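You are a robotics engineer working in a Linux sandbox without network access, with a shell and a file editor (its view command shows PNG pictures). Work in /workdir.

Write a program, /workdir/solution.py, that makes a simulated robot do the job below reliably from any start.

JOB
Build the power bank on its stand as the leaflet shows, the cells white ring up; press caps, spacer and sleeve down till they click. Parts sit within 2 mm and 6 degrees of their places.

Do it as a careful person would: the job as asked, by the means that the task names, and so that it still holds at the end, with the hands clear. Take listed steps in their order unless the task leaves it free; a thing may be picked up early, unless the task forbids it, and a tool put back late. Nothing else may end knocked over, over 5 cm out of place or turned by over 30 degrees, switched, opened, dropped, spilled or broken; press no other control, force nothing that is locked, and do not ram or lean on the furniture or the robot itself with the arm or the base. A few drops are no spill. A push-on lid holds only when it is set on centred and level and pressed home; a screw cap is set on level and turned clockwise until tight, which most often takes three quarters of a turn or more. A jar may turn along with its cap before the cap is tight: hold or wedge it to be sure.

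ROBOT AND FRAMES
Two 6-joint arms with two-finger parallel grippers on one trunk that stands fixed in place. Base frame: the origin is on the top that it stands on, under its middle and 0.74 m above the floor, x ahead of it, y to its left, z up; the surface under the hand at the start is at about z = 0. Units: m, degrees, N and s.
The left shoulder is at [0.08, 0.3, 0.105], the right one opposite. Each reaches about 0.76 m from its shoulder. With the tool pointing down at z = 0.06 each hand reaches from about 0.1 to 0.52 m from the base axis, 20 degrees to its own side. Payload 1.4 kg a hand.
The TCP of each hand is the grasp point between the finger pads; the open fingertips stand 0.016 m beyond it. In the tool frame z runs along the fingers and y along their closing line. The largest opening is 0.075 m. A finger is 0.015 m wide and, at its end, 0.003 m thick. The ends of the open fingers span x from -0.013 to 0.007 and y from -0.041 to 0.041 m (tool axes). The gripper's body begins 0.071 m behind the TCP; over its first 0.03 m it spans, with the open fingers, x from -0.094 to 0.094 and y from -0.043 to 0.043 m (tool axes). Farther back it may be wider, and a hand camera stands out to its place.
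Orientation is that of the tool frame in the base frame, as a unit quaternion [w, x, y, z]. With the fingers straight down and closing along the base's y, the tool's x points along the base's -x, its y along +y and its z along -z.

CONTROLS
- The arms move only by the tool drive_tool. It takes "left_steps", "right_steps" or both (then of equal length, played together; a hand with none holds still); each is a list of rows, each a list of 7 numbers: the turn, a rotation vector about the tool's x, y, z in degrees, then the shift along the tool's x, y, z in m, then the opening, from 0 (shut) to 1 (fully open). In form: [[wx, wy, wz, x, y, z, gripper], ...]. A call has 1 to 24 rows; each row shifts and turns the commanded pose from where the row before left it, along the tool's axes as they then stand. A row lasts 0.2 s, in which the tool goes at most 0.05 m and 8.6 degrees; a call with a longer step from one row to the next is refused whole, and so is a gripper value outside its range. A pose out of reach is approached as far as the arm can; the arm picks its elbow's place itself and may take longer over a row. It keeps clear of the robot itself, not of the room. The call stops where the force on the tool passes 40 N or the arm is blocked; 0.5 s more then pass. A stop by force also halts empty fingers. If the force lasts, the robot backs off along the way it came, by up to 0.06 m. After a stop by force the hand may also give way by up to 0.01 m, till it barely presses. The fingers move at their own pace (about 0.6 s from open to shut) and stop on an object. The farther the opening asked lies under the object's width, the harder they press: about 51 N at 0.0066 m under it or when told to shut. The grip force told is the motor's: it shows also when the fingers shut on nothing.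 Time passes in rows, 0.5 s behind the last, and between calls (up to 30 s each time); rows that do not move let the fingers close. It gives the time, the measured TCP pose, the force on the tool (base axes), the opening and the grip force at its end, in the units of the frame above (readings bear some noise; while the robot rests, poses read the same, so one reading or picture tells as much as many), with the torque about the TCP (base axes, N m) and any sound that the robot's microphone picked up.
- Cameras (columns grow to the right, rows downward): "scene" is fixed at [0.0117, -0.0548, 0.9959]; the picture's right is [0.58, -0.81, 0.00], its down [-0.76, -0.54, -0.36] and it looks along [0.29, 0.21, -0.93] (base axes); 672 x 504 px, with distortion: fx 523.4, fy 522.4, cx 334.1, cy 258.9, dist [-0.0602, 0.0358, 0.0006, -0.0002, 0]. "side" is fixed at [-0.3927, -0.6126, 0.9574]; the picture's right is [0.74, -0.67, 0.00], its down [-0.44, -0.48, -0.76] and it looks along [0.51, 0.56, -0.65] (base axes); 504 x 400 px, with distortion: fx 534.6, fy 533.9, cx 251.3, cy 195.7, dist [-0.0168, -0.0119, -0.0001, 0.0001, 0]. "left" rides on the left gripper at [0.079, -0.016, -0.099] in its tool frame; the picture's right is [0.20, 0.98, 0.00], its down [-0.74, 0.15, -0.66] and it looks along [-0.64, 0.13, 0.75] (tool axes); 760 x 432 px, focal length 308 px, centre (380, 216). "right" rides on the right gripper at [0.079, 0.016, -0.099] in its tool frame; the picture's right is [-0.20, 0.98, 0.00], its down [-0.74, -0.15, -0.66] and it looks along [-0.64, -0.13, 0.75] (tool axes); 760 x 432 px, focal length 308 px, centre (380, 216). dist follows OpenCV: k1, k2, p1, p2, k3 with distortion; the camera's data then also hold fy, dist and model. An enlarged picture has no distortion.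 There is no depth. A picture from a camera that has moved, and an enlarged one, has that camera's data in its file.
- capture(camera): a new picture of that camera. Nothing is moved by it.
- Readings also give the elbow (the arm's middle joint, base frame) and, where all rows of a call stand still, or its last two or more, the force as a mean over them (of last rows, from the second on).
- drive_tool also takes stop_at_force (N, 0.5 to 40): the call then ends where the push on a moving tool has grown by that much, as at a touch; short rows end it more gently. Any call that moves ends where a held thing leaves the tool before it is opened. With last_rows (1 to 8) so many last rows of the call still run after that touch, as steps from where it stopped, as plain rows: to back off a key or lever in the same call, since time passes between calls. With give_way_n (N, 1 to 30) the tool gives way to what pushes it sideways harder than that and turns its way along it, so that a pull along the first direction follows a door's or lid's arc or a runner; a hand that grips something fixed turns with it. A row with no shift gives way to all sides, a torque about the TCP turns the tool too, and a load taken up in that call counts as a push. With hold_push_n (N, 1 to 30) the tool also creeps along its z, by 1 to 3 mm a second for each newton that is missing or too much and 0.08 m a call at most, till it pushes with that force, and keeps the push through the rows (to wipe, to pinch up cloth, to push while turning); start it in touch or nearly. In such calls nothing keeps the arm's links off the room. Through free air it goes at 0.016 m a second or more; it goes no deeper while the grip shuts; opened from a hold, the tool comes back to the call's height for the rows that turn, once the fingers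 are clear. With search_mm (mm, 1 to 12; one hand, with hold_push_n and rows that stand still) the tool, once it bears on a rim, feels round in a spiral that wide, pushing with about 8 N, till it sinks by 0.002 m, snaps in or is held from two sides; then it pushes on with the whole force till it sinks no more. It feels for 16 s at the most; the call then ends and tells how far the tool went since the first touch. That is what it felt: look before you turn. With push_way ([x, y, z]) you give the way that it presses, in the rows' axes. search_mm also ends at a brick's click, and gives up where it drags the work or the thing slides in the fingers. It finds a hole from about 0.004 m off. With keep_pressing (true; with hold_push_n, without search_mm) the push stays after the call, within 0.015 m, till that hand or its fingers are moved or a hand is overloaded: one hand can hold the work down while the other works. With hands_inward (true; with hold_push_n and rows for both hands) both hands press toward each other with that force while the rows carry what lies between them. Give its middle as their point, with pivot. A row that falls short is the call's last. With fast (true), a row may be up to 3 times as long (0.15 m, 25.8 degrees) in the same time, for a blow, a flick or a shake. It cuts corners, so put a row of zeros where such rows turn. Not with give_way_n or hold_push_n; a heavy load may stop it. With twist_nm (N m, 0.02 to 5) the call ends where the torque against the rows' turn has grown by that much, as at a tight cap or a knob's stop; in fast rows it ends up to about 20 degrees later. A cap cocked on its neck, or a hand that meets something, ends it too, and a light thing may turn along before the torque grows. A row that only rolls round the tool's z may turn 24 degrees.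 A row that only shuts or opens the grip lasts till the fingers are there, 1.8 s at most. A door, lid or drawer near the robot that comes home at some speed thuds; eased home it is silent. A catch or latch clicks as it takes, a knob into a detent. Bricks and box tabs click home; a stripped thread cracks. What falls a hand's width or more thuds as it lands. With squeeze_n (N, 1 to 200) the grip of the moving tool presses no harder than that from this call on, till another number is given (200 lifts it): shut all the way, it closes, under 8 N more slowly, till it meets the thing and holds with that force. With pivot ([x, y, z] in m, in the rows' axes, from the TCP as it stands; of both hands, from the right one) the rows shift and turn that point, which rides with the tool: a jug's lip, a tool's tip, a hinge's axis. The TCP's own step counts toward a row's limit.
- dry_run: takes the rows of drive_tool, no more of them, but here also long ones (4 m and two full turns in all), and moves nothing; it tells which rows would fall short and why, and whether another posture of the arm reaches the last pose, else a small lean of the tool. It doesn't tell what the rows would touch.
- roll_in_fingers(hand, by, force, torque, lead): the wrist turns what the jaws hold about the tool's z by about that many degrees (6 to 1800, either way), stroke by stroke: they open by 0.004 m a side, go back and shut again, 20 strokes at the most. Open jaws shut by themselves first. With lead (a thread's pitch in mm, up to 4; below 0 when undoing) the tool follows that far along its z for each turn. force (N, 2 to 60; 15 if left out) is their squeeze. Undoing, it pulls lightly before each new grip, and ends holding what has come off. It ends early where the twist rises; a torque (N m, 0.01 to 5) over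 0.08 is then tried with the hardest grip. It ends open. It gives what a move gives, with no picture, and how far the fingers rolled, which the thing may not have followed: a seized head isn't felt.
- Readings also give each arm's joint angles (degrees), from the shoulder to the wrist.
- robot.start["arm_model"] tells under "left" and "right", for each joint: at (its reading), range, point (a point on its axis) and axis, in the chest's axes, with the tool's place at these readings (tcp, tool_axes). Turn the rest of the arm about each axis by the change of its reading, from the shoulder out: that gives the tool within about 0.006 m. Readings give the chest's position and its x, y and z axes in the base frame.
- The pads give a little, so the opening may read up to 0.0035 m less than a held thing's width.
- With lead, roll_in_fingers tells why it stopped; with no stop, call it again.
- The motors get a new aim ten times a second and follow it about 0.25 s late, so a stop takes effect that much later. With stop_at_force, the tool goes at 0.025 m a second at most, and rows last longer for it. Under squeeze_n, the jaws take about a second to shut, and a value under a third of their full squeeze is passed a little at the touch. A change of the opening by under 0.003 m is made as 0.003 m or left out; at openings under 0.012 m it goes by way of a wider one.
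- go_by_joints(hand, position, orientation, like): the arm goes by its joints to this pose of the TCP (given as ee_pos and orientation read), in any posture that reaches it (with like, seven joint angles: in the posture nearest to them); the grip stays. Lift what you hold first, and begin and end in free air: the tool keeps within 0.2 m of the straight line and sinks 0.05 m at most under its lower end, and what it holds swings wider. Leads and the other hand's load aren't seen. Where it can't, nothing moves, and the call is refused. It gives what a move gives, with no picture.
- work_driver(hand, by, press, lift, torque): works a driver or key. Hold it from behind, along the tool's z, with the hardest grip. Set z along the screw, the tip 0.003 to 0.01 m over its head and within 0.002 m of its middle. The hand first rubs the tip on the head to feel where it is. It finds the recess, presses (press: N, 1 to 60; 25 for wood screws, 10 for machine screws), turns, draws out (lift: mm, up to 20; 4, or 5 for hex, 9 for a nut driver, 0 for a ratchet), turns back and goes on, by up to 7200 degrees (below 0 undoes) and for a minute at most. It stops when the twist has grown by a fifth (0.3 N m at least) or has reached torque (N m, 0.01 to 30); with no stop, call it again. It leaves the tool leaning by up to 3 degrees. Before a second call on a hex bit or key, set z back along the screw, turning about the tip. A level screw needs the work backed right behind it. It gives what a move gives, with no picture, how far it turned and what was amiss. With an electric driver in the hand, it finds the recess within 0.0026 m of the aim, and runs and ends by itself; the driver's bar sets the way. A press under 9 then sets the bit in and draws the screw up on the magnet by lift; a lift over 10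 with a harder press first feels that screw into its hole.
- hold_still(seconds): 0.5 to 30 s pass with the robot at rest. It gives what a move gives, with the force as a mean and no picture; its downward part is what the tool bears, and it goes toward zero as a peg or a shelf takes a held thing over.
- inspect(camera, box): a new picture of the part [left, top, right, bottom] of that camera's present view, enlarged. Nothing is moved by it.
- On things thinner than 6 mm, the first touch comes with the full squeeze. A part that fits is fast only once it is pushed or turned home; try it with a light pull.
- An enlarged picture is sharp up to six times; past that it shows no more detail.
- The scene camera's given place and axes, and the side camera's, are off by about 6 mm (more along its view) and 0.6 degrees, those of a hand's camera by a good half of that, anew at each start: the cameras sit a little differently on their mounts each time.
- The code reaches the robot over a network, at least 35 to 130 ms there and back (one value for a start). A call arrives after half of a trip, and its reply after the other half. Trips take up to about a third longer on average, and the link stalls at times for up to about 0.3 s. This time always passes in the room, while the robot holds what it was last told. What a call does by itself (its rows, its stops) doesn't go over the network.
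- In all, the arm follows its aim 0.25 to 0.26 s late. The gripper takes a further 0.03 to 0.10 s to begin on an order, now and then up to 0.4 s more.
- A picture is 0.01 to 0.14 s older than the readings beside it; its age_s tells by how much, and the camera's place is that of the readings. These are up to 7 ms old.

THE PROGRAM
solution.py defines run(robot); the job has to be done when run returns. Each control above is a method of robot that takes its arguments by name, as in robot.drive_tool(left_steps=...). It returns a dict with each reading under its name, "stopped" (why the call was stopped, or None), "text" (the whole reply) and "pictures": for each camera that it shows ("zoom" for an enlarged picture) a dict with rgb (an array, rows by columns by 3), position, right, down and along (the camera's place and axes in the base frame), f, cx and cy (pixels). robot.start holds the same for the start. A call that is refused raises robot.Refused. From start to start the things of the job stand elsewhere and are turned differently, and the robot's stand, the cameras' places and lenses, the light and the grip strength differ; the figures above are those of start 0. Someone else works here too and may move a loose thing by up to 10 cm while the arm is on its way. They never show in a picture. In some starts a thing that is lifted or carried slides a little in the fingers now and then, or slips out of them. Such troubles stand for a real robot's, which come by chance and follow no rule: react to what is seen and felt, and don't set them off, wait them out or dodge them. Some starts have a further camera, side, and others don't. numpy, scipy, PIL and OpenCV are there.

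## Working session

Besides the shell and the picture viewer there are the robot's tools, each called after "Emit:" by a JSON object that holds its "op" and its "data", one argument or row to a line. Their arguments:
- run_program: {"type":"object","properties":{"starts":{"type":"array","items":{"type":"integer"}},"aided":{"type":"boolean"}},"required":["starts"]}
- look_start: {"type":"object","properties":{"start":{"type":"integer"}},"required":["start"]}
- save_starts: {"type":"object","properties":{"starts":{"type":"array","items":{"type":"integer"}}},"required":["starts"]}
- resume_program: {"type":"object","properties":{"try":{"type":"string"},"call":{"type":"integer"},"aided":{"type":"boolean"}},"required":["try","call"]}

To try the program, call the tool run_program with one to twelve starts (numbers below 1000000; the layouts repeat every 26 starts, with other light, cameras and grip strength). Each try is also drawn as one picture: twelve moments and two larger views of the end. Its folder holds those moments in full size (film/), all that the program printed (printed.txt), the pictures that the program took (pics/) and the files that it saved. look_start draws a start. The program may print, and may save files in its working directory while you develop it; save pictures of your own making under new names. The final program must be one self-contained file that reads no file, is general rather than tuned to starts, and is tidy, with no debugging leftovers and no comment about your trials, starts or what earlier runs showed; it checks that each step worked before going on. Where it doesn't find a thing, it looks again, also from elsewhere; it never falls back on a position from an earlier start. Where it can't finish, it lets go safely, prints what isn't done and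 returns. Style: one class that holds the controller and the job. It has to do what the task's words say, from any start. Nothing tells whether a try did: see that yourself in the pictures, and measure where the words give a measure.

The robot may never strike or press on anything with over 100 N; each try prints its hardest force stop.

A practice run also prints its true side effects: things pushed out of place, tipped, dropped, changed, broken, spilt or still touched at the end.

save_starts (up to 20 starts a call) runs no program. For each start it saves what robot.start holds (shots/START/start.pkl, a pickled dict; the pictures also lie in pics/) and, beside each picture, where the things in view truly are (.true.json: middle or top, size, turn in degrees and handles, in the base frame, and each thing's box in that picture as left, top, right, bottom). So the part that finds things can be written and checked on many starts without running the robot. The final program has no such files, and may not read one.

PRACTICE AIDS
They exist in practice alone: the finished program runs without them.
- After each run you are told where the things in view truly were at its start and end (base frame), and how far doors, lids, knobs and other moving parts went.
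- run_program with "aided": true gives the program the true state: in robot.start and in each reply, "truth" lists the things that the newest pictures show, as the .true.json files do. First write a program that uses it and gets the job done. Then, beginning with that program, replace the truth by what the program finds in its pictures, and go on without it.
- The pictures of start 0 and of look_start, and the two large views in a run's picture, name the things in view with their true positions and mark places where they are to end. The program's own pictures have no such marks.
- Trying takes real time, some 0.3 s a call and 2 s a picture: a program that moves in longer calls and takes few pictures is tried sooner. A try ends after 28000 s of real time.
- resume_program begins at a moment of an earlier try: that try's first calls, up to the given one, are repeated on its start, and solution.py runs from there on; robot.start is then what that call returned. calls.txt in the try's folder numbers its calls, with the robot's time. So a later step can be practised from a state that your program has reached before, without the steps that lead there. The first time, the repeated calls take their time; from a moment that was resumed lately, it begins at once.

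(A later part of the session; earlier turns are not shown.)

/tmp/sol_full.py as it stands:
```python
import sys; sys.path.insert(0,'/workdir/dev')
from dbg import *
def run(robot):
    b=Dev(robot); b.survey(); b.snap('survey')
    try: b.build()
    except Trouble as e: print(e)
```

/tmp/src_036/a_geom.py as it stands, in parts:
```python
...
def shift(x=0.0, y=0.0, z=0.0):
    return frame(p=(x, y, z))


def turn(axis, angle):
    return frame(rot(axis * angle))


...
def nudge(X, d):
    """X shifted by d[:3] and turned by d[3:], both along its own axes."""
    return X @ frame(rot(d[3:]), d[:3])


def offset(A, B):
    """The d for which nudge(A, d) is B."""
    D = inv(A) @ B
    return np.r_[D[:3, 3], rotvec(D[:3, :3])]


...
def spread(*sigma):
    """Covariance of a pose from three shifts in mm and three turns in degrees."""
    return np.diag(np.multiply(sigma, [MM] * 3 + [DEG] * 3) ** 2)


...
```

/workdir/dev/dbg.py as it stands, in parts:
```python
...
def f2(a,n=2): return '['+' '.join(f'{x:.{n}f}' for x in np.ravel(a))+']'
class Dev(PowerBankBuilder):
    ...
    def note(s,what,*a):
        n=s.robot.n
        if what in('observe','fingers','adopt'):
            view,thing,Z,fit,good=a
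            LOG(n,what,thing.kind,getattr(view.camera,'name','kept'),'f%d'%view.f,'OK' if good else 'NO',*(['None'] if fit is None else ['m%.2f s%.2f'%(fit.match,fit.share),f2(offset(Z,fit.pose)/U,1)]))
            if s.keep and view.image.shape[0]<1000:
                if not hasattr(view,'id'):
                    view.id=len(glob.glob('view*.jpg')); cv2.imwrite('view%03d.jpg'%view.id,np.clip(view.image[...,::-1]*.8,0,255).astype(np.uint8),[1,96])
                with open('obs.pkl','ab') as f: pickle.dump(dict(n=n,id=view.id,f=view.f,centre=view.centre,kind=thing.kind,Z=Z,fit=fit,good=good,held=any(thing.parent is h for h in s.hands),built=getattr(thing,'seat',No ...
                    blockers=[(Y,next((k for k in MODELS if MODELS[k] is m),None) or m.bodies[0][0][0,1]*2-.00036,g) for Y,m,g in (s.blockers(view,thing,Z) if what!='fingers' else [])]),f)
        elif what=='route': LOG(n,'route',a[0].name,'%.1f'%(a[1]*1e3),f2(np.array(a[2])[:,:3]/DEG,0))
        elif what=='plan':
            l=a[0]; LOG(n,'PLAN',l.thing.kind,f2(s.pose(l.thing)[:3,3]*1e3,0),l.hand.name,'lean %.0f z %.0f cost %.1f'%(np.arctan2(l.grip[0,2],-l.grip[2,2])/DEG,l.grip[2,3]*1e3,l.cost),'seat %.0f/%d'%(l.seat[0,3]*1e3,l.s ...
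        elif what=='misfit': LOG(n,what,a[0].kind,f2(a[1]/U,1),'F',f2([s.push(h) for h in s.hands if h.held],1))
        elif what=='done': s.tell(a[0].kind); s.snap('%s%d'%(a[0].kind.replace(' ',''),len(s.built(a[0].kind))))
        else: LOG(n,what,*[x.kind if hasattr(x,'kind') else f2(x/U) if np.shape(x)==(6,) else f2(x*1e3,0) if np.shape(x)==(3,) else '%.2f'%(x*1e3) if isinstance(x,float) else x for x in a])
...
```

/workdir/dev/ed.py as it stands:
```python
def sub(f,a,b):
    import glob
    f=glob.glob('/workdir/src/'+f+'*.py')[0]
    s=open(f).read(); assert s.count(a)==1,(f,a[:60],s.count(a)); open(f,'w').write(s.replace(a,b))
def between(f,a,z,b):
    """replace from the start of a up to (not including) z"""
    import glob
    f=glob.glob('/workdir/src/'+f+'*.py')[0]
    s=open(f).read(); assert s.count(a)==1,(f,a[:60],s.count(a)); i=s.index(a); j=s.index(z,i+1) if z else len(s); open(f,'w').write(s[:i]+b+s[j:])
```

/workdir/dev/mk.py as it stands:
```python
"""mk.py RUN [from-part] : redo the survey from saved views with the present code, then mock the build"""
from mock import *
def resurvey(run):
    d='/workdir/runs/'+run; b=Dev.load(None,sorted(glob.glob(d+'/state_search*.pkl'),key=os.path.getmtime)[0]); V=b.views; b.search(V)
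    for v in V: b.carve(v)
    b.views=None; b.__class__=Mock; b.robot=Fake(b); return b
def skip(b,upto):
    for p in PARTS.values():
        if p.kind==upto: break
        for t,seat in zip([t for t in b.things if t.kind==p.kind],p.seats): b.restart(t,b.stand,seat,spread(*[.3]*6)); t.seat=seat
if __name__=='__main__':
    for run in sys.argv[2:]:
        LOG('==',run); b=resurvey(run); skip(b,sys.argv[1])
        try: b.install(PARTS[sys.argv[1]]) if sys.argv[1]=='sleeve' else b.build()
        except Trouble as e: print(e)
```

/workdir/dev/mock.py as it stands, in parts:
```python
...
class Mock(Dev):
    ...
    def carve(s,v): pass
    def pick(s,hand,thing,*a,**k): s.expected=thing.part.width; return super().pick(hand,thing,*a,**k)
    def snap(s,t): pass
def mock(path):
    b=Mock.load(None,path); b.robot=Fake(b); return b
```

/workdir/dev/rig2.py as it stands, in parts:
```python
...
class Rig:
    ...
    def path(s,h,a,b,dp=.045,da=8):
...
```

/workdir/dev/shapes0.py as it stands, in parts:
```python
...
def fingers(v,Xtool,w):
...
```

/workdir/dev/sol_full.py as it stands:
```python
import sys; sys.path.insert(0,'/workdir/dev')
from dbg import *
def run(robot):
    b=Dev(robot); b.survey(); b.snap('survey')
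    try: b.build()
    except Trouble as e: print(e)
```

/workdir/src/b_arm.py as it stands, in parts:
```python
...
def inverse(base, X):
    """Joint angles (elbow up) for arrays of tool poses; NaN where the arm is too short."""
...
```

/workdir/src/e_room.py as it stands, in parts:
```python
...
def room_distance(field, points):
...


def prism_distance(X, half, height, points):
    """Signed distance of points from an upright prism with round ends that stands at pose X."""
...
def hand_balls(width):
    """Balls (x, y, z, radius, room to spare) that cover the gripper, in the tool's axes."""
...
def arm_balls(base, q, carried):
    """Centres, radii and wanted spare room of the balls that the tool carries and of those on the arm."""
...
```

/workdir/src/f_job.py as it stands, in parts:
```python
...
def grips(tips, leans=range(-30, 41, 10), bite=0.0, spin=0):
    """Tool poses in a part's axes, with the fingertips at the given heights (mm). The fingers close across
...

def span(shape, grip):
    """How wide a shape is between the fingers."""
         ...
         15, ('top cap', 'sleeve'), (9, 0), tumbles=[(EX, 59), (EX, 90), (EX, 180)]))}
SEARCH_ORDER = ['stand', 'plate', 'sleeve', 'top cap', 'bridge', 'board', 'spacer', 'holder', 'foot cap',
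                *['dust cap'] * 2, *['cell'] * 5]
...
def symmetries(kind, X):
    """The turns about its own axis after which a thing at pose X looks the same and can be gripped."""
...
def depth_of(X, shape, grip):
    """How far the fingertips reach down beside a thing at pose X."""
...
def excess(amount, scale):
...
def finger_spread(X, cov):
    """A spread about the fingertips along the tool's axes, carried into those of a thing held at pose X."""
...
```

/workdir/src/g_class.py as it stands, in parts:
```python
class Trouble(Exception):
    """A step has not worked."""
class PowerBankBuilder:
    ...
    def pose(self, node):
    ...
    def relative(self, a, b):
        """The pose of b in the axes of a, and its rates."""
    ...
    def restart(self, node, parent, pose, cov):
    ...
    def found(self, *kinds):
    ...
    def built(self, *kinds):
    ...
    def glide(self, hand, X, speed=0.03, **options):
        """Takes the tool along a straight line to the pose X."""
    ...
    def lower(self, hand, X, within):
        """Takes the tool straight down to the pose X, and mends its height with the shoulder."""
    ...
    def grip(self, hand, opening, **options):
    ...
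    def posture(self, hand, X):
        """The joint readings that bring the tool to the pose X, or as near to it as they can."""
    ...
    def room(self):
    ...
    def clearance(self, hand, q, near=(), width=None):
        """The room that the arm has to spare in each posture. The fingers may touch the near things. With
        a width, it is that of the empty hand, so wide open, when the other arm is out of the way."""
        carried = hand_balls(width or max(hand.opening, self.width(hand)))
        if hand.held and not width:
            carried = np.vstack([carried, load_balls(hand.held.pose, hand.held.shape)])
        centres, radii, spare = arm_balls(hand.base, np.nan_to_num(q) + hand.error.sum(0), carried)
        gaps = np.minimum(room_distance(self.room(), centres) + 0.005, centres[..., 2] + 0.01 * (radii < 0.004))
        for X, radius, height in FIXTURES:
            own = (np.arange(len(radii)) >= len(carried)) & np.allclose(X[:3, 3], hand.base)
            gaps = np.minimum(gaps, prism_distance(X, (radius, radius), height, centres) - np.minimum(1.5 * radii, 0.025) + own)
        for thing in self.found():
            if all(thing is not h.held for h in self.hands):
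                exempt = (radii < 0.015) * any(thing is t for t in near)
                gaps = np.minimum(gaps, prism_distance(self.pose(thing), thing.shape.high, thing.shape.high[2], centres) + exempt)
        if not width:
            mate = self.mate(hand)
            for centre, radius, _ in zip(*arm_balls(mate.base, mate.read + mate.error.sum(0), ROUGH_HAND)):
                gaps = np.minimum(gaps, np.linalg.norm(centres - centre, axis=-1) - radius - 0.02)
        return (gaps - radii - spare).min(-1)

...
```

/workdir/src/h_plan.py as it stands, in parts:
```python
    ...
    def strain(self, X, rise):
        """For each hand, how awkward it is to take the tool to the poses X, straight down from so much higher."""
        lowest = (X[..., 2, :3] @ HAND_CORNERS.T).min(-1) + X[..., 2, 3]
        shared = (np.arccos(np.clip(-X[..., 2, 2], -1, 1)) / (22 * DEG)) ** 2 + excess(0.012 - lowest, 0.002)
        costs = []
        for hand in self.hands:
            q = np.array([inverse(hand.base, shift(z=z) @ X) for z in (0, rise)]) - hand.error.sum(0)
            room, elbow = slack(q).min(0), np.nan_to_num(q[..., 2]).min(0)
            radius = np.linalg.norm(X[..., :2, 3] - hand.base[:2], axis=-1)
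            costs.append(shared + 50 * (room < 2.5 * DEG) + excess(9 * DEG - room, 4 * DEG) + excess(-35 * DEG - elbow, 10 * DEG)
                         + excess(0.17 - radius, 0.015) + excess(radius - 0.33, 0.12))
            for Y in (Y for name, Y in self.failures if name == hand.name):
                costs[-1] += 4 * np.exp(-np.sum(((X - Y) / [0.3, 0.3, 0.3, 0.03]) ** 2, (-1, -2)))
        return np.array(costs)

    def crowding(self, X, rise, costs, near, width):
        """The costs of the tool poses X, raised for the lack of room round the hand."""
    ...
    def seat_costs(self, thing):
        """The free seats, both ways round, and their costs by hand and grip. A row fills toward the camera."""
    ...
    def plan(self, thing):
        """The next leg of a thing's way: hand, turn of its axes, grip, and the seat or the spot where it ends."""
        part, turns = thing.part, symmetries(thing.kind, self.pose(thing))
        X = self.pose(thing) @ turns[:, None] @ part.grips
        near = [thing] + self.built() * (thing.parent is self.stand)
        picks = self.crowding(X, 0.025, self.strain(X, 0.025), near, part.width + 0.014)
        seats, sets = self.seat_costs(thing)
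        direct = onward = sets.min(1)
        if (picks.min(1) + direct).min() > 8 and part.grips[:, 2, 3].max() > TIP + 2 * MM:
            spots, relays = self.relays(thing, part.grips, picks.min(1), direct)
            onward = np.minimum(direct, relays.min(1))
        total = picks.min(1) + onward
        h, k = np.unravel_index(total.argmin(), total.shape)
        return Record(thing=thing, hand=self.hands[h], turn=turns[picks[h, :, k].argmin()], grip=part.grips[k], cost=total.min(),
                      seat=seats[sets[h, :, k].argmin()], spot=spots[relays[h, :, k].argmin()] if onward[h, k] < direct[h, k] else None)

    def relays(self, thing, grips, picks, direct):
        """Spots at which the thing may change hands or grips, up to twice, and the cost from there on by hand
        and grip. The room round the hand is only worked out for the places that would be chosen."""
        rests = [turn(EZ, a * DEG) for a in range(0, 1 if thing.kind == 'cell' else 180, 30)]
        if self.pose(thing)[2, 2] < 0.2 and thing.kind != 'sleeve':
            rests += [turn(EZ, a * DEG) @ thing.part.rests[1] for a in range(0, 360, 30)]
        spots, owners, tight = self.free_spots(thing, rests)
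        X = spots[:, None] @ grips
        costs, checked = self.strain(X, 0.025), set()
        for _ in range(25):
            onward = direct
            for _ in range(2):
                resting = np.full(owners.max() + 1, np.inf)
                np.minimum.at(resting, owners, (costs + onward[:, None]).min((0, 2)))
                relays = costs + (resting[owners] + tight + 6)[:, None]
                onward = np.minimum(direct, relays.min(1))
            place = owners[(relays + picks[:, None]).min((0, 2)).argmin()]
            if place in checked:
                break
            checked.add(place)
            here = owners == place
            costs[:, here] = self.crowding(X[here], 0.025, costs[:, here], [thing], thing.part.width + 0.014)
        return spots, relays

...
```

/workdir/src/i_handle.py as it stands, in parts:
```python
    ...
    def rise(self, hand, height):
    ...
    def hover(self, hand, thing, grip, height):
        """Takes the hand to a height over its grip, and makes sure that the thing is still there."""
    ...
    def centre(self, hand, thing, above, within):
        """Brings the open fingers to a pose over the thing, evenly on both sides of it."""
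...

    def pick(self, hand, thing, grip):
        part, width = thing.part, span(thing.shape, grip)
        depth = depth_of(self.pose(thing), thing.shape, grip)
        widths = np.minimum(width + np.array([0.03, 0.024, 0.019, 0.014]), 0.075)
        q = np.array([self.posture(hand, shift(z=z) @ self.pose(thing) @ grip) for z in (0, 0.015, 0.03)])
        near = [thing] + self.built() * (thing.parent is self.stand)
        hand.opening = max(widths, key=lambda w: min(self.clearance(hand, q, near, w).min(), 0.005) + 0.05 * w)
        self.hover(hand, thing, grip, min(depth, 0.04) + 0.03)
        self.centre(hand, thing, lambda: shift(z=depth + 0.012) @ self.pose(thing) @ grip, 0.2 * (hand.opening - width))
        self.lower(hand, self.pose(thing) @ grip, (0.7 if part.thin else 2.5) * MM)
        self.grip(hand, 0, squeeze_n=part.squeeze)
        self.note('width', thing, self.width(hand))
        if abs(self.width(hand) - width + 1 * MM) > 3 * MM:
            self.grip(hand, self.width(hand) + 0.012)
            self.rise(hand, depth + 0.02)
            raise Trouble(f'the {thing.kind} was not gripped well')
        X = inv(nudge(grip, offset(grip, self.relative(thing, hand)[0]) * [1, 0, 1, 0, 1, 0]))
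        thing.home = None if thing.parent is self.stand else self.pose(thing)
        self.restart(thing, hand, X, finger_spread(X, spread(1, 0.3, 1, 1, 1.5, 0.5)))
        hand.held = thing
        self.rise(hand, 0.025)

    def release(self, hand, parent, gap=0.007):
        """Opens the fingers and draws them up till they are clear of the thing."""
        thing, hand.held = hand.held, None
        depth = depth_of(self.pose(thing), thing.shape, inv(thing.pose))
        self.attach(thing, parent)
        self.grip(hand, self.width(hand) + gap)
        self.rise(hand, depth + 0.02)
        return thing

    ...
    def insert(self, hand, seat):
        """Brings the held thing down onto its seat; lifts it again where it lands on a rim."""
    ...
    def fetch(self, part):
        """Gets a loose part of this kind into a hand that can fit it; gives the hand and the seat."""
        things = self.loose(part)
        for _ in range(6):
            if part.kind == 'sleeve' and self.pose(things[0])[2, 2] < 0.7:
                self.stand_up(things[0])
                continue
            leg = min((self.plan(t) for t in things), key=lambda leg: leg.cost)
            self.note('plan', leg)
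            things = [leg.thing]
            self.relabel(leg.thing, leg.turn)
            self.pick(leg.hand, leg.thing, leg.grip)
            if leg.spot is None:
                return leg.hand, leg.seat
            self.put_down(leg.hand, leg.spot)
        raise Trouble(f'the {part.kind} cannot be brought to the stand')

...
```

```bash
cd /workdir; export OMP_NUM_THREADS=1; python3 - <<'E'
import sys; sys.path.insert(0,'dev')
from ed import *
sub('g',"np.minimum(1.5 * radii, 0.025) + own","np.minimum(radii, 0.015) + own")
sub('h',"excess(0.17 - radius, 0.015)","excess(0.17 - radius, 0.025)")
sub('f',"SEARCH_ORDER = [","""SKEWS = np.array([shift(z=TIP) @ turn(EX, a * DEG) @ shift(z=-TIP) for a in (0, -35, 35)])
SEARCH_ORDER = [""")
between('h','''        """The next leg of a thing's way''','''        seats, sets =''','''        """The next leg of a thing's way: hand, turn of its axes, grip, and the seat or the spot where it ends.
        Where there is no other way, a dust cap is taken askew; it then tilts into line with the fingers."""
        part, turns = thing.part, symmetries(thing.kind, self.pose(thing))
        skews = SKEWS if thing.kind == 'dust cap' else SKEWS[:1]
        X = self.pose(thing) @ turns[:, None, None] @ part.grips @ skews[:, None]
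        askew = (skews[:, 1, 2, None] != 0) * (12 + 200 * np.abs(part.grips[:, 0, 1]))
        near = [thing] + self.built() * (thing.parent is self.stand)
        picks = self.crowding(X, 0.025, self.strain(X, 0.025) + askew, near, part.width + 0.012).reshape(2, -1, len(part.grips))
''')
between('h',"        return Record(thing=thing, hand","    def relays",'''        t, s = divmod(picks[h, :, k].argmin(), len(skews))
        return Record(thing=thing, hand=self.hands[h], turn=turns[t], grip=part.grips[k], skew=skews[s], cost=total.min(),
                      seat=seats[sets[h, :, k].argmin()], spot=spots[relays[h, :, k].argmin()] if onward[h, k] < direct[h, k] else None)

''')
between('i',"    def pick(self","    def release",'''    def pick(self, hand, thing, grip, skew):
        part, width, askew, entry = thing.part, span(thing.shape, grip), abs(skew[1, 2]), grip @ skew
        depth = depth_of(self.pose(thing), thing.shape, entry) + askew * 0.015
        widths = np.minimum(width + np.array([0.03, 0.024, 0.019, 0.014]), 0.03 if askew else 0.075)
        q = np.array([self.posture(hand, shift(z=z) @ self.pose(thing) @ entry) for z in (0, 0.015, 0.03)])
        near = [thing] + self.built() * (thing.parent is self.stand)
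        hand.opening = max(widths, key=lambda w: min(self.clearance(hand, q, near, w).min(), 0.005) + 0.05 * w)
        self.hover(hand, thing, entry, min(depth, 0.04) + 0.03)
        self.centre(hand, thing, lambda: shift(z=depth + 0.012) @ self.pose(thing) @ entry, 0.2 * (hand.opening - width))
        self.lower(hand, shift(z=askew * hand.opening / 2) @ self.pose(thing) @ entry, (0.7 if part.thin else 2.5) * MM)
        if askew:
            self.glide(hand, shift(z=-0.003) @ self.pose(thing) @ entry, 0.012, scatter=None)
        self.grip(hand, 0, squeeze_n=part.squeeze)
        self.note('width', thing, self.width(hand))
        if abs(self.width(hand) - width + 1 * MM) > 3 * MM:
            self.grip(hand, self.width(hand) + 0.012)
            self.rise(hand, depth + 0.02)
            raise Trouble(f'the {thing.kind} was not gripped well')
        X = inv(nudge(grip, offset(entry, self.relative(thing, hand)[0]) * [1, 0, 1, 0, 1, 0]))
        thing.home = None if thing.parent is self.stand or askew else self.pose(thing)
        self.restart(thing, hand, X, finger_spread(X, spread(1, 0.3, 1 + 3 * askew, 1 + 15 * askew, 1.5 + 10 * askew, 0.5)))
        hand.held = thing
        self.rise(hand, 0.025)

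''')
sub('i',"self.pick(leg.hand, leg.thing, leg.grip)","self.pick(leg.hand, leg.thing, leg.grip, leg.skew)")
s=open('dev/dbg.py').read().replace("""'lean %.0f z %.0f cost %.1f'%(np.arctan2(l.grip[0,2],-l.grip[2,2])/DEG,""","""'cross'*int(abs(l.grip[0,1])>.5)+' SKEW'*int(l.skew[1,2]!=0),'lean %.0f z %.0f cost %.1f'%(np.arctan2(l.grip[:3,2]@np.cross(l.grip[:3,1],EZ),-l.grip[2,2])/DEG,""")
open('dev/dbg.py','w').write(s)
E
time python3 dev/mk.py "top cap" 036_start5 036_start4 036_start9 036_start17; grep -E "==|PLAN|TROUB|OUT|HOOK|turning|route (left|right) -" /tmp/mock.log | cut -c1-110
```

```text
dust cap: the dust cap was not gripped well
dust cap: the dust cap was not gripped well
dust cap: the dust cap was not gripped well
dust cap: the dust cap was not gripped well
dust cap: the dust cap was not gripped well
dust cap: the dust cap was not gripped well
dust cap: the dust cap was not gripped well
dust cap: the dust cap was not gripped well
the dust cap could not be fitted
dust cap: the dust cap was not gripped well
dust cap: the dust cap was not gripped well
dust cap: the dust cap was not gripped well
dust cap: the dust cap was not gripped well
dust cap: the dust cap was not gripped well
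dust cap: the dust cap was not gripped well
dust cap: the dust cap was not gripped well
dust cap: the dust cap was not gripped well
the dust cap could not be fitted
dust cap: the dust cap was not gripped well
dust cap: the dust cap was not gripped well
dust cap: the dust cap was not gripped well
dust cap: the dust cap was not gripped well
dust cap: the dust cap was not gripped well
== 036_start5
0 PLAN top cap [163 398 0] left  lean -20 z 20 cost 2.5 seat 0/-1
27 PLAN dust cap [235 379 -0] left cross lean 0 z 21 cost 0.0 seat -26/-1
52 PLAN dust cap [120 268 0] right  SKEW lean 0 z 21 cost 45.3 spot [140 70 0]
63 TROUBLE the dust cap was not gripped well
64 PLAN dust cap [120 268 0] left  SKEW lean 0 z 21 cost 48.8 seat 26/1
75 TROUBLE the dust cap was not gripped well
76 PLAN dust cap [120 268 0] right  SKEW lean 0 z 21 cost 49.3 spot [140 70 0]
87 TROUBLE the dust cap was not gripped well
88 PLAN dust cap [120 268 0] left  SKEW lean 0 z 21 cost 52.8 seat 26/1
99 TROUBLE the dust cap was not gripped well
100 PLAN dust cap [120 268 0] right  SKEW lean -10 z 21 cost 53.1 spot [140 70 0]
111 TROUBLE the dust cap was not gripped well
112 PLAN dust cap [120 268 0] right  SKEW lean 0 z 21 cost 55.3 spot [140 70 0]
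121 TROUBLE the dust cap was not gripped well
122 PLAN dust cap [120 268 0] left  SKEW lean -10 z 21 cost 56.0 seat 26/-1
133 TROUBLE the dust cap was not gripped well
134 PLAN dust cap [120 268 0] left  SKEW lean 0 z 21 cost 58.9 seat 26/1
143 TROUBLE the dust cap was not gripped well
== 036_start4
0 PLAN top cap [177 38 -0] left  lean 0 z 20 cost 0.0 seat 0/-1
25 PLAN dust cap [192 124 0] left cross lean 0 z 21 cost 0.1 seat -26/1
49 PLAN dust cap [473 257 0] left  lean -20 z 21 cost 10.4 spot [410 280 0]
59 TROUBLE the dust cap was not gripped well
59 PLAN dust cap [473 257 0] left  lean -30 z 21 cost 13.1 spot [410 280 0]
67 TROUBLE the dust cap was not gripped well
67 PLAN dust cap [473 257 0] left  lean 40 z 20 cost 14.8 spot [410 280 0]
76 TROUBLE the dust cap was not gripped well
76 PLAN dust cap [473 257 0] left  SKEW lean 0 z 21 cost 15.0 seat 26/-1
85 TROUBLE the dust cap was not gripped well
85 PLAN dust cap [473 257 0] left  lean -20 z 21 cost 16.5 spot [410 280 0]
94 TROUBLE the dust cap was not gripped well
94 PLAN dust cap [473 257 0] left  SKEW lean 10 z 21 cost 17.4 seat 26/-1
104 TROUBLE the dust cap was not gripped well
104 PLAN dust cap [473 257 0] left  lean 40 z 20 cost 18.8 spot [410 280 0]
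112 TROUBLE the dust cap was not gripped well
112 PLAN dust cap [473 257 0] left  lean -30 z 21 cost 19.2 spot [410 280 0]
121 TROUBLE the dust cap was not gripped well
== 036_start9
0 PLAN top cap [245 -37 0] left  lean 0 z 20 cost 0.2 seat 0/-1
26 PLAN dust cap [124 -115 0] left  lean 0 z 21 cost 0.6 seat -26/-1
35 TROUBLE the dust cap was not gripped well
35 PLAN dust cap [124 -115 0] left cross lean 0 z 21 cost 0.7 seat -26/-1
60 PLAN dust cap [372 -201 -0] right  lean 20 z 21 cost 3.2 seat 26/1
69 TROUBLE the dust cap was not gripped well
69 PLAN dust cap [372 -201 -0] right  lean 30 z 21 cost 6.9 seat 26/1
77 TROUBLE the dust cap was not gripped well
77 PLAN dust cap [372 -201 -0] right cross lean 0 z 21 cost 7.6 spot [230 10 0]
91 PLAN dust cap [230 10 0] left cross lean 0 z 21 cost 0.0 seat 26/-1
== 036_start17
0 PLAN top cap [79 75 1] left  lean 20 z 20 cost 14.2 seat 0/-1
25 PLAN dust cap [202 50 -0] left  lean 10 z 21 cost 0.4 seat 26/-1
34 TROUBLE the dust cap was not gripped well
34 PLAN dust cap [202 50 -0] left cross lean 10 z 21 cost 0.4 seat 26/-1
60 PLAN dust cap [124 -58 -0] right  lean 10 z 21 cost 0.9 seat -26/1
70 TROUBLE the dust cap was not gripped well
70 PLAN dust cap [124 -58 -0] left cross lean 10 z 21 cost 1.0 seat -26/-1
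real	1m28.034s
user	1m27.499s
sys	0m1.451s
```

```bash
cd /workdir; export OMP_NUM_THREADS=1; sed -i 's/def pick(s,hand,thing,\*a,\*\*k): s.expected=thing.part.width;/def pick(s,hand,thing,*a,**k): s.expected=span(thing.shape,a[0]);/' dev/mock.py
cat > dev/why.py <<'E'
from mk import *
def why(b,t,n=4):
    part=t.part; X=b.pose(t)@symmetries(t.kind,b.pose(t))[:,None]@part.grips; S=b.strain(X,.025); w=part.width+.012; C=b.crowding(X,.025,S.copy(),[t],w)
    for i in np.argsort((S+.2*C).ravel())[:n]:
        h,f,k=np.unravel_index(i,S.shape); hand=b.hands[h]; q=inverse(hand.base,X[f,k])
        hb=hand_balls(w); c,r,s=arm_balls(hand.base,np.nan_to_num(q),hb); D={'room':room_distance(b.room(),c)+.005}
        for j,(Y,R,H) in enumerate(FIXTURES): D['fix%d'%j]=prism_distance(Y,(R,R),H,c)-np.minimum(r,.015)+(np.arange(len(r))>=len(hb))*(j==2+h)
        for o in b.found():
            if o is not t: D[o.kind+str(o.slot.start)]=prism_distance(b.pose(o),o.shape.high,o.shape.high[2],c)
        m=min(D,key=lambda m:(D[m]-r-s).min()); j=(D[m]-r-s).argmin()
        print(hand.name,f,k,f2(X[f,k][:3,2]),'%.1f %.1f'%(S[h,f,k],C[h,f,k]),f2(q/DEG,0),m,'%.0f'%((D[m]-r-s)[j]*1e3),f2(hb[j]*1e3,0) if j<len(hb) else 'arm%d'%(j-len(hb)),f2(c[j]*1e3,0))
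    print('seat',b.seat_costs(t)[1].min(1).round(0))
if __name__=='__main__':
    b=mock(sys.argv[1])
    for t in b.found(sys.argv[2]):
        if t.seat is None: print(f2(b.pose(t)[:3,3]*1e3,0)); why(b,t)
E
python3 dev/why.py runs/036_start17/state_sleeve1.pkl "top cap"; python3 dev/why.py runs/036_start4/state_dustcap1.pkl "dust cap"
```

```text
[79 76 1]
right 0 3 [-0.00 -0.00 -1.00] 0.2 16.6 [86 36 -9 63 -0 7] fix1 -12 [79 12 -99 20 5] [53 1 120]
left 1 5 [-0.06 -0.34 -0.94] 0.8 13.2 [-84 -16 52 34 -6 16] fix1 -10 [-80 -35 -50 14 4] [35 31 96]
right 0 4 [0.03 0.17 -0.99] 0.3 17.6 [87 26 5 49 -1 7] fix1 -13 [79 12 -99 20 5] [49 -18 106]
right 0 5 [0.06 0.33 -0.94] 0.9 22.3 [88 17 19 35 -3 8] fix1 -14 arm5 [74 31 262]
seat [[167. 171. 174. 154.   0.   1.   2.   3.]
 [199. 201. 208. 219.   2.   1.   2.   4.]]
[472 257 0]
left 0 1 [0.18 -0.29 -0.94] 1.6 1.6 [7 23 17 41 -18 -115] room 14 [-3 -27 -32 11 3] [485 288 51]
left 1 6 [0.26 -0.43 -0.87] 2.3 2.3 [0 24 10 39 -25 55] room 4 [-80 30 -50 14 4] [516 242 104]
left 0 0 [0.26 -0.43 -0.87] 2.3 2.3 [11 23 23 33 -28 -113] room 17 [-3 -27 -32 11 3] [481 294 47]
left 1 17 [0.43 0.26 -0.87] 2.3 2.8 [-11 20 16 30 20 -38] sleeve54 1 [79 12 -99 20 5] [358 202 67]
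seat [[ 208.  177.  158.    0.    0.    1.    2.    3.  176.  165.  158.    4.    1.    0.    0.    0.    2.  155.  162.  180.  206. 5475. 4429. 3006. 1666. 1723. 1804.]
 [ 431.  430.  429.  429.  429.  430.  431.  432.  437.  435.  433.  426.  425.  429.  429.  429.  430.  431.    9.    9.   11. 4775. 3583. 2018.  601.  814.  993.]]
```

```bash
cd /workdir; export OMP_NUM_THREADS=1; python3 - <<'E'
import sys; sys.path.insert(0,'dev')
from ed import *
sub('h',"askew = (skews[:, 1, 2, None] != 0) * (12 + 200 * np.abs(part.grips[:, 0, 1]))","""crosswise = np.abs(part.grips[:, 0, 1])
        unusual = crosswise + (skews[:, 1, 2, None] != 0) * (15 + 200 * crosswise)""")
sub('h',"self.strain(X, 0.025) + askew,","self.strain(X, 0.025) + unusual,")
E
python3 dev/mk.py "dust cap" 036_start5; grep -E "==|PLAN|TROUB|OUT|HOOK|turning|route (left|right) -" /tmp/mock.log | cut -c1-110; cp dev/sol_full.py solution.py
```

```text
== 036_start5
0 PLAN dust cap [235 379 -0] left cross lean 0 z 21 cost 1.0 seat -26/-1
26 PLAN dust cap [120 268 0] right  SKEW lean 0 z 21 cost 48.3 spot [140 70 0]
43 PLAN dust cap [140 70 0] left  lean 0 z 21 cost 0.0 seat 26/1
```

Emit:
{"op": "run_program", "data": {
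  "starts": [5,11,14,0],
  "aided": true
}}

```text
start 5: the program ran to its end; ended at 784 s after 461 calls; force stops 0; side effects: bank cell1 is still touched; picture: runs/039_start5/film.png
truly, at the start (base frame, m): steel assembly stand middle [0.318, 0.335, 0.009], turned -91.0 degrees; copper contact plate middle [0.286, 0.569, 0.015], turned -87.0 degrees; purple round cell middle [0.171, 0.199, 0.033], turned -99.0 degrees; purple round cell middle [0.305, 0.218, 0.033], turned 109.0 degrees; purple round cell middle [0.231, 0.149, 0.033], turned 70.0 degrees; purple round cell middle [0.312, 0.041, 0.033], turned 33.0 degrees; purple round cell middle [0.438, 0.341, 0.033], turned -170.0 degrees; red cell bridge middle [0.097, 0.527, 0.008], turned 76.0 degrees; green charger board middle [0.397, 0.576, 0.018], turned -87.0 degrees; black foot cap middle [0.23, 0.566, 0.018], turned -87.0 degrees; white cell spacer middle [0.158, 0.018, 0.011], turned -1.0 degrees; blue metal sleeve middle [0.474, 0.081, 0.015], turned 163.0 degrees; grey top cap middle [0.167, 0.395, 0.004], turned 63.0 degrees; orange dust cap middle [0.239, 0.377, 0.005], turned -22.0 degrees; orange dust cap middle [0.123, 0.267, 0.005], turned 173.0 degrees; teal phone back middle [0.324, -0.19, 0.031], turned -90.0 degrees
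truly, at the end (base frame, m): steel assembly stand middle [0.318, 0.335, 0.009], turned -90.0 degrees; copper contact plate middle [0.318, 0.335, 0.021], turned -90.0 degrees; purple round cell middle [0.339, 0.096, 0.025], turned -117.0 degrees; purple round cell middle [0.319, 0.378, 0.089], turned 68.0 degrees; purple round cell middle [0.324, 0.368, 0.033], turned 80.0 degrees; purple round cell middle [0.405, 0.342, 0.009], turned 84.0 degrees; purple round cell middle [0.406, 0.364, 0.009], turned -96.0 degrees; red cell bridge middle [0.097, 0.527, 0.008], turned 76.0 degrees; green charger board middle [0.397, 0.576, 0.018], turned -87.0 degrees; black foot cap middle [0.318, 0.335, 0.019], turned -90.0 degrees; white cell spacer middle [0.385, 0.33, 0.026], turned 68.0 degrees; blue metal sleeve middle [0.474, 0.081, 0.015], turned 163.0 degrees; grey top cap middle [0.167, 0.395, 0.004], turned 63.0 degrees; orange dust cap middle [0.236, 0.378, 0.005], turned -13.0 degrees; orange dust cap middle [0.123, 0.267, 0.005], turned 173.0 degrees; long parts board middle [0.314, 0.571, 0.007], turned -87.0 degrees
cell: the left arm was stopped: stopped in row 17 (left hand): the held thing left the tool; the commanded pose is now the measured one
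cell: the stand is not in sight
cell: the stand is not in sight
cell: the left arm was stopped: stopped in row 6 (left hand): the held thing left the tool; the commanded pose is now the measured one
cell: the stand is not in sight
cell: the left arm was stopped: stopped in row 6 (left hand): the held thing left the tool; the commanded pose is now the measured one
cell: the cell is not where it was
cell: the cell does not go in
the cell could not be fitted

start 11: the program ran to its end; ended at 381 s after 756 calls; force stops 0; side effects: none; picture: runs/039_start11/film.png
truly, at the start (base frame, m): steel assembly stand middle [0.307, 0.039, 0.009], turned -77.0 degrees; copper contact plate middle [0.314, 0.237, 0.015], turned -96.0 degrees; purple round cell middle [0.444, 0.08, 0.033], turned -127.0 degrees; purple round cell middle [0.296, -0.225, 0.033], turned 2.0 degrees; purple round cell middle [0.415, 0.005, 0.033], turned 12.0 degrees; purple round cell middle [0.434, -0.038, 0.033], turned -55.0 degrees; purple round cell middle [0.216, 0.029, 0.033], turned -154.0 degrees; red cell bridge middle [0.14, 0.122, 0.008], turned 100.0 degrees; green charger board middle [0.426, 0.226, 0.018], turned -96.0 degrees; black foot cap middle [0.258, 0.242, 0.018], turned -96.0 degrees; white cell spacer middle [0.302, -0.145, 0.011], turned -89.0 degrees; blue metal sleeve middle [0.474, -0.193, 0.015], turned -30.0 degrees; grey top cap middle [0.172, -0.197, 0.004], turned 101.0 degrees; orange dust cap middle [0.228, -0.272, 0.005], turned -16.0 degrees; orange dust cap middle [0.139, 0.038, 0.005], turned 136.0 degrees; long parts board middle [0.342, 0.234, 0.007], turned -96.0 degrees
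truly, at the end (base frame, m): steel assembly stand middle [0.307, 0.039, 0.009], turned -77.0 degrees; copper contact plate middle [0.311, 0.023, 0.024], turned 104.0 degrees; purple round cell middle [0.444, 0.08, 0.033], turned -127.0 degrees; purple round cell middle [0.296, -0.225, 0.033], turned 2.0 degrees; purple round cell middle [0.415, 0.005, 0.033], turned 12.0 degrees; purple round cell middle [0.434, -0.038, 0.033], turned -55.0 degrees; purple round cell middle [0.216, 0.029, 0.033], turned -154.0 degrees; red cell bridge middle [0.14, 0.122, 0.008], turned 100.0 degrees; green charger board middle [0.426, 0.226, 0.018], turned -96.0 degrees; black foot cap middle [0.307, 0.039, 0.019], turned 103.0 degrees; white cell spacer middle [0.302, -0.145, 0.011], turned -89.0 degrees; blue metal sleeve middle [0.474, -0.193, 0.015], turned -30.0 degrees; grey top cap middle [0.172, -0.197, 0.004], turned 101.0 degrees; orange dust cap middle [0.228, -0.272, 0.005], turned -16.0 degrees; orange dust cap middle [0.139, 0.038, 0.005], turned 136.0 degrees; new socket board middle [0.289, -0.355, 0.015], turned -90.0 degrees
plate: the left arm was stopped: stopped in row 10 (left hand): the held thing left the tool; the commanded pose is now the measured one
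plate: no plate is in sight
plate: no plate is in sight
plate: no plate is in sight
plate: no plate is in sight
plate: no plate is in sight
plate: no plate is in sight
plate: no plate is in sight
the plate could not be fitted

start 14: the program ran to its end; ended at 791 s after 483 calls; force stops 1, the hardest at 55 N; side effects: none; picture: runs/039_start14/film.png
truly, at the start (base frame, m): steel assembly stand middle [0.387, 0.164, 0.009], turned 84.0 degrees; copper contact plate middle [0.279, 0.372, 0.015], turned -98.0 degrees; purple round cell middle [0.167, 0.035, 0.033], turned 60.0 degrees; purple round cell middle [0.112, 0.144, 0.033], turned -146.0 degrees; purple round cell middle [0.263, -0.089, 0.033], turned -26.0 degrees; purple round cell middle [0.255, 0.216, 0.033], turned -69.0 degrees; purple round cell middle [0.165, -0.006, 0.033], turned -172.0 degrees; red cell bridge middle [0.212, 0.123, 0.008], turned -124.0 degrees; green charger board middle [0.39, 0.356, 0.018], turned -98.0 degrees; black foot cap middle [0.224, 0.38, 0.018], turned -98.0 degrees; white cell spacer middle [0.133, -0.195, 0.011], turned -72.0 degrees; blue metal sleeve middle [0.409, -0.179, 0.015], turned -156.0 degrees; grey top cap middle [0.248, -0.026, 0.004], turned -90.0 degrees; orange dust cap middle [0.084, 0.064, 0.005], turned -157.0 degrees; orange dust cap middle [0.089, -0.11, 0.005], turned -156.0 degrees; teal phone back middle [0.324, -0.39, 0.031], turned -90.0 degrees
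truly, at the end (base frame, m): steel assembly stand middle [0.387, 0.164, 0.009], turned 84.0 degrees; copper contact plate middle [0.387, 0.163, 0.021], turned -96.0 degrees; purple round cell middle [0.387, 0.163, 0.055], turned 143.0 degrees; purple round cell middle [0.385, 0.142, 0.055], turned -63.0 degrees; purple round cell middle [0.383, 0.122, 0.055], turned -122.0 degrees; purple round cell middle [0.389, 0.184, 0.055], turned 13.0 degrees; purple round cell middle [0.392, 0.205, 0.055], turned -90.0 degrees; red cell bridge middle [0.387, 0.164, 0.087], turned -96.0 degrees; green charger board middle [0.387, 0.163, 0.095], turned -96.0 degrees; black foot cap middle [0.387, 0.164, 0.019], turned -96.0 degrees; white cell spacer middle [0.387, 0.164, 0.032], turned -96.0 degrees; blue metal sleeve middle [0.387, 0.164, 0.062], turned -96.0 degrees; grey top cap middle [0.387, 0.164, 0.105], turned -96.0 degrees; orange dust cap middle [0.39, 0.189, 0.108], turned -96.0 degrees; orange dust cap middle [0.384, 0.138, 0.108], turned -96.0 degrees; teal phone back middle [0.324, -0.39, 0.031], turned -90.0 degrees
spacer: the spacer is not home

start 0: the program ran to its end; ended at 1223 s after 788 calls; force stops 0; side effects: none; picture: runs/039_start0/film.png
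truly, at the start (base frame, m): steel assembly stand middle [0.276, 0.114, 0.009], turned -171.0 degrees; copper contact plate middle [0.26, 0.334, 0.015], turned -116.0 degrees; purple round cell middle [0.047, 0.105, 0.033], turned 92.0 degrees; purple round cell middle [0.416, -0.122, 0.033], turned -12.0 degrees; purple round cell middle [0.447, 0.064, 0.033], turned 91.0 degrees; purple round cell middle [0.386, 0.137, 0.033], turned 151.0 degrees; purple round cell middle [0.454, 0.113, 0.033], turned 128.0 degrees; red cell bridge middle [0.466, 0.3, 0.008], turned -89.0 degrees; green charger board middle [0.361, 0.285, 0.018], turned -116.0 degrees; black foot cap middle [0.21, 0.358, 0.018], turned -116.0 degrees; white cell spacer middle [0.112, -0.001, 0.011], turned -58.0 degrees; blue metal sleeve middle [0.455, -0.024, 0.043], turned -94.0 degrees; grey top cap middle [0.205, -0.016, 0.004], turned -119.0 degrees; orange dust cap middle [0.258, -0.11, 0.005], turned 24.0 degrees; orange dust cap middle [0.125, 0.169, 0.005], turned -95.0 degrees; teal phone back middle [0.324, -0.39, 0.031], turned -90.0 degrees
truly, at the end (base frame, m): steel assembly stand middle [0.276, 0.114, 0.009], turned -171.0 degrees; copper contact plate middle [0.276, 0.114, 0.021], turned -171.0 degrees; purple round cell middle [0.318, 0.12, 0.055], turned 103.0 degrees; purple round cell middle [0.255, 0.11, 0.055], turned 164.0 degrees; purple round cell middle [0.297, 0.117, 0.055], turned -73.0 degrees; purple round cell middle [0.276, 0.114, 0.055], turned 46.0 degrees; red cell bridge middle [0.276, 0.114, 0.087], turned 9.0 degrees; green charger board middle [0.276, 0.114, 0.095], turned -171.0 degrees; black foot cap middle [0.276, 0.114, 0.019], turned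 -171.0 degrees; white cell spacer middle [0.276, 0.114, 0.032], turned 9.0 degrees; blue metal sleeve middle [0.276, 0.114, 0.062], turned 9.0 degrees; grey top cap middle [0.276, 0.114, 0.105], turned 9.0 degrees; orange dust cap middle [0.25, 0.11, 0.108], turned 8.0 degrees; orange dust cap middle [0.301, 0.116, 0.113], turned -169.0 degrees; black cell holder middle [0.354, -0.045, 0.008], turned -90.0 degrees; leaflet middle [0.598, 0.15, 0.133], turned -90.0 degrees
cell: the left arm was stopped: stopped in row 6 (left hand): the held thing left the tool; the commanded pose is now the measured one
cell: the right arm was stopped: out of reach
top cap: the top cap is not where it was
dust cap: the stand is not in sight
dust cap: the left arm was stopped: stopped in row 17 (left hand): the held thing left the tool; the commanded pose is now the measured one
dust cap: the dust cap is not home
dust cap: the dust cap was not gripped well
dust cap: the dust cap sits badly in the fingers
dust cap: the dust cap is not home
dust cap: the dust cap is not where it was
dust cap: the dust cap is not where it was
the dust cap could not be fitted
```

```bash
cd /workdir; for s in 5 11 0 14; do echo == $s; grep -E "TROUBLE|PLAN|LOST|adopt.*(kept|left|right)|fitted.*False" runs/039_start$s/log.txt | awk '$1>40' | cut -c1-120 | head -48; done
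```

```text
== 5
74 PLAN plate [281 572 13] left  lean 0 z 15 cost 0.0 seat 0/1
100 PLAN spacer [156 18 0] left  lean 0 z 26 cost 0.0 seat 0/1
129 PLAN cell [229 150 0] left  lean 0 z 66 cost 0.0 seat -42/-1
152 PLAN cell [303 219 0] left  lean 0 z 66 cost 0.0 seat -21/-1
174 PLAN cell [310 41 0] left  lean 0 z 66 cost 0.1 seat 0/-1
193 PLAN cell [436 344 -0] left  lean 0 z 66 cost 0.2 seat 21/-1
215 PLAN cell [169 199 -0] left  lean 0 z 66 cost 0.8 seat 42/-1
224 LOST cell [283 157 166]
224 TROUBLE the left arm was stopped: stopped in row 17 (left hand): the held thing left the tool; the commanded pose is
239 adopt cell kept f307 OK m0.83 s1.00 [0.0 0.0 0.0 0.0 0.0 0.0]
239 PLAN cell [311 317 -0] left  lean -20 z 65 cost 2.5 seat 42/-1
253 TROUBLE the stand is not in sight
260 PLAN cell [302 318 0] left  lean -20 z 65 cost 9.4 seat 42/1
272 TROUBLE the stand is not in sight
280 PLAN cell [302 315 0] left  lean 10 z 66 cost 8.9 seat 42/-1
288 LOST cell [306 313 26]
288 TROUBLE the left arm was stopped: stopped in row 6 (left hand): the held thing left the tool; the commanded pose is 
304 PLAN cell [198 344 9] left  lean 100 z 54 cost 45.5 spot [200 253 9]
328 PLAN cell [203 249 9] left  lean 60 z 61 cost 18.4 seat 42/1
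340 TROUBLE the stand is not in sight
349 PLAN cell [204 253 9] right  lean -50 z 62 cost 21.4 spot [170 70 0]
368 PLAN cell [173 74 0] left  lean 10 z 66 cost 2.4 seat 42/-1
382 LOST cell [334 375 71]
382 TROUBLE the left arm was stopped: stopped in row 6 (left hand): the held thing left the tool; the commanded pose is 
397 PLAN cell [306 210 9] left  lean -80 z 58 cost 32.2 spot [288 206 9]
401 adopt cell left f307 OK m0.65 s1.00 [0.0 0.0 0.0 0.0 0.0 0.0]
401 TROUBLE the cell is not where it was
401 PLAN cell [284 274 9] right  lean -50 z 62 cost 24.5 spot [200 70 0]
418 PLAN cell [200 74 0] left  lean 0 z 66 cost 3.3 seat 42/1
461 TROUBLE the cell does not go in
== 11
76 PLAN plate [307 245 13] left  lean 0 z 15 cost 0.0 seat 0/-1
90 LOST plate [305 25 46]
90 TROUBLE the left arm was stopped: stopped in row 10 (left hand): the held thing left the tool; the commanded pose is 
186 TROUBLE no plate is in sight
282 TROUBLE no plate is in sight
378 TROUBLE no plate is in sight
473 TROUBLE no plate is in sight
567 TROUBLE no plate is in sight
662 TROUBLE no plate is in sight
756 TROUBLE no plate is in sight
== 0
70 PLAN plate [263 331 13] left  lean 0 z 15 cost 0.0 seat 0/1
96 PLAN spacer [110 -2 -0] left  lean 0 z 26 cost 0.0 seat 0/1
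127 PLAN cell [46 105 0] left  lean 0 z 66 cost 0.0 seat 42/1
148 PLAN cell [387 131 0] left  lean 0 z 66 cost 0.1 seat 21/1
156 LOST cell [386 130 25]
156 TROUBLE the left arm was stopped: stopped in row 6 (left hand): the held thing left the tool; the commanded pose is 
171 PLAN cell [390 130 -0] left  lean 0 z 66 cost 0.1 seat 21/1
192 PLAN cell [454 107 0] left  lean 0 z 66 cost 1.0 seat 0/1
215 PLAN cell [447 58 0] left  lean 10 z 66 cost 2.0 seat -21/1
237 PLAN cell [413 -129 0] right  lean 20 z 65 cost 2.7 seat -42/1
287 TROUBLE the right arm was stopped: out of reach
294 PLAN cell [415 -125 0] right  lean -20 z 65 cost 6.4 seat -42/-1
323 PLAN bridge [469 294 -0] left  lean 10 z 20 cost 4.1 seat 0/1
349 PLAN board [364 281 13] left  lean 0 z 15 cost 0.0 seat 0/1
369 PLAN sleeve [454 -30 -0] left  lean 30 z 62 cost 6.7 seat 0/1
401 PLAN top cap [203 -19 0] left  lean 0 z 20 cost 0.2 seat 0/1
405 adopt top cap left f307 OK m0.95 s1.00 [0.0 0.0 0.0 0.0 0.0 0.0]
405 TROUBLE the top cap is not where it was
405 PLAN top cap [185 -85 -0] left  lean 0 z 20 cost 0.5 seat 0/1
446 PLAN dust cap [254 -114 0] left  lean 0 z 21 cost 1.4 seat -26/1
487 PLAN dust cap [125 168 0] left cross lean 10 z 21 cost 2.4 seat 26/-1
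515 TROUBLE the stand is not in sight
524 PLAN dust cap [127 170 0] left cross lean 0 z 21 cost 4.8 seat 26/-1
533 LOST dust cap [152 124 125]
533 TROUBLE the left arm was stopped: stopped in row 17 (left hand): the held thing left the tool; the commanded pose is
547 PLAN dust cap [171 123 -0] left  lean 10 z 21 cost 0.4 seat 26/1
621 fitted dust cap False 0
621 TROUBLE the dust cap is not home
621 PLAN dust cap [303 113 104] left  lean 30 z 21 cost 4.2 seat 26/1
630 TROUBLE the dust cap was not gripped well
630 PLAN dust cap [304 113 103] left cross lean 30 z 21 cost 5.3 seat 26/-1
651 TROUBLE the dust cap sits badly in the fingers
659 PLAN dust cap [228 222 -0] left  lean 0 z 21 cost 2.8 seat 26/1
740 fitted dust cap False 0
740 TROUBLE the dust cap is not home
740 PLAN dust cap [303 112 103] right cross lean 30 z 21 cost 7.6 seat 26/1
744 TROUBLE the dust cap is not where it was
784 adopt dust cap kept f307 OK m0.77 s1.00 [0.0 0.0 0.0 0.0 0.0 0.0]
784 PLAN dust cap [436 48 3] right cross lean 30 z 21 cost 9.0 seat 26/1
788 TROUBLE the dust cap is not where it was
== 14
71 PLAN plate [286 373 13] left  lean 0 z 15 cost 0.1 seat 0/1
93 PLAN spacer [125 -192 0] left  lean 40 z 25 cost 9.3 seat 0/-1
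133 fitted spacer False 0
133 TROUBLE the spacer is not home
133 PLAN spacer [389 161 22] left  lean 0 z 26 cost 0.1 seat 0/1
160 PLAN cell [162 -3 0] left  lean 0 z 66 cost 0.0 seat 42/1
183 PLAN cell [257 217 0] left  lean 0 z 66 cost 0.0 seat 21/1
205 PLAN cell [164 38 0] left  lean 0 z 66 cost 0.1 seat 0/1
227 PLAN cell [112 149 0] left  lean 0 z 66 cost 0.3 seat -21/1
251 PLAN cell [258 -89 -0] left  lean 0 z 66 cost 1.2 seat -42/1
278 PLAN bridge [212 125 0] left  lean 0 z 20 cost 0.1 seat 0/1
303 PLAN board [396 354 13] left  lean 0 z 15 cost 0.1 seat 0/1
346 PLAN sleeve [171 8 -0] left  lean 20 z 48 cost 2.8 seat 0/-1
377 PLAN top cap [245 -25 0] left  lean 10 z 20 cost 1.1 seat 0/-1
412 PLAN dust cap [83 -106 -0] left  lean -10 z 21 cost 1.0 seat -26/1
448 PLAN dust cap [82 69 0] left  lean -20 z 21 cost 1.9 seat 26/1
```

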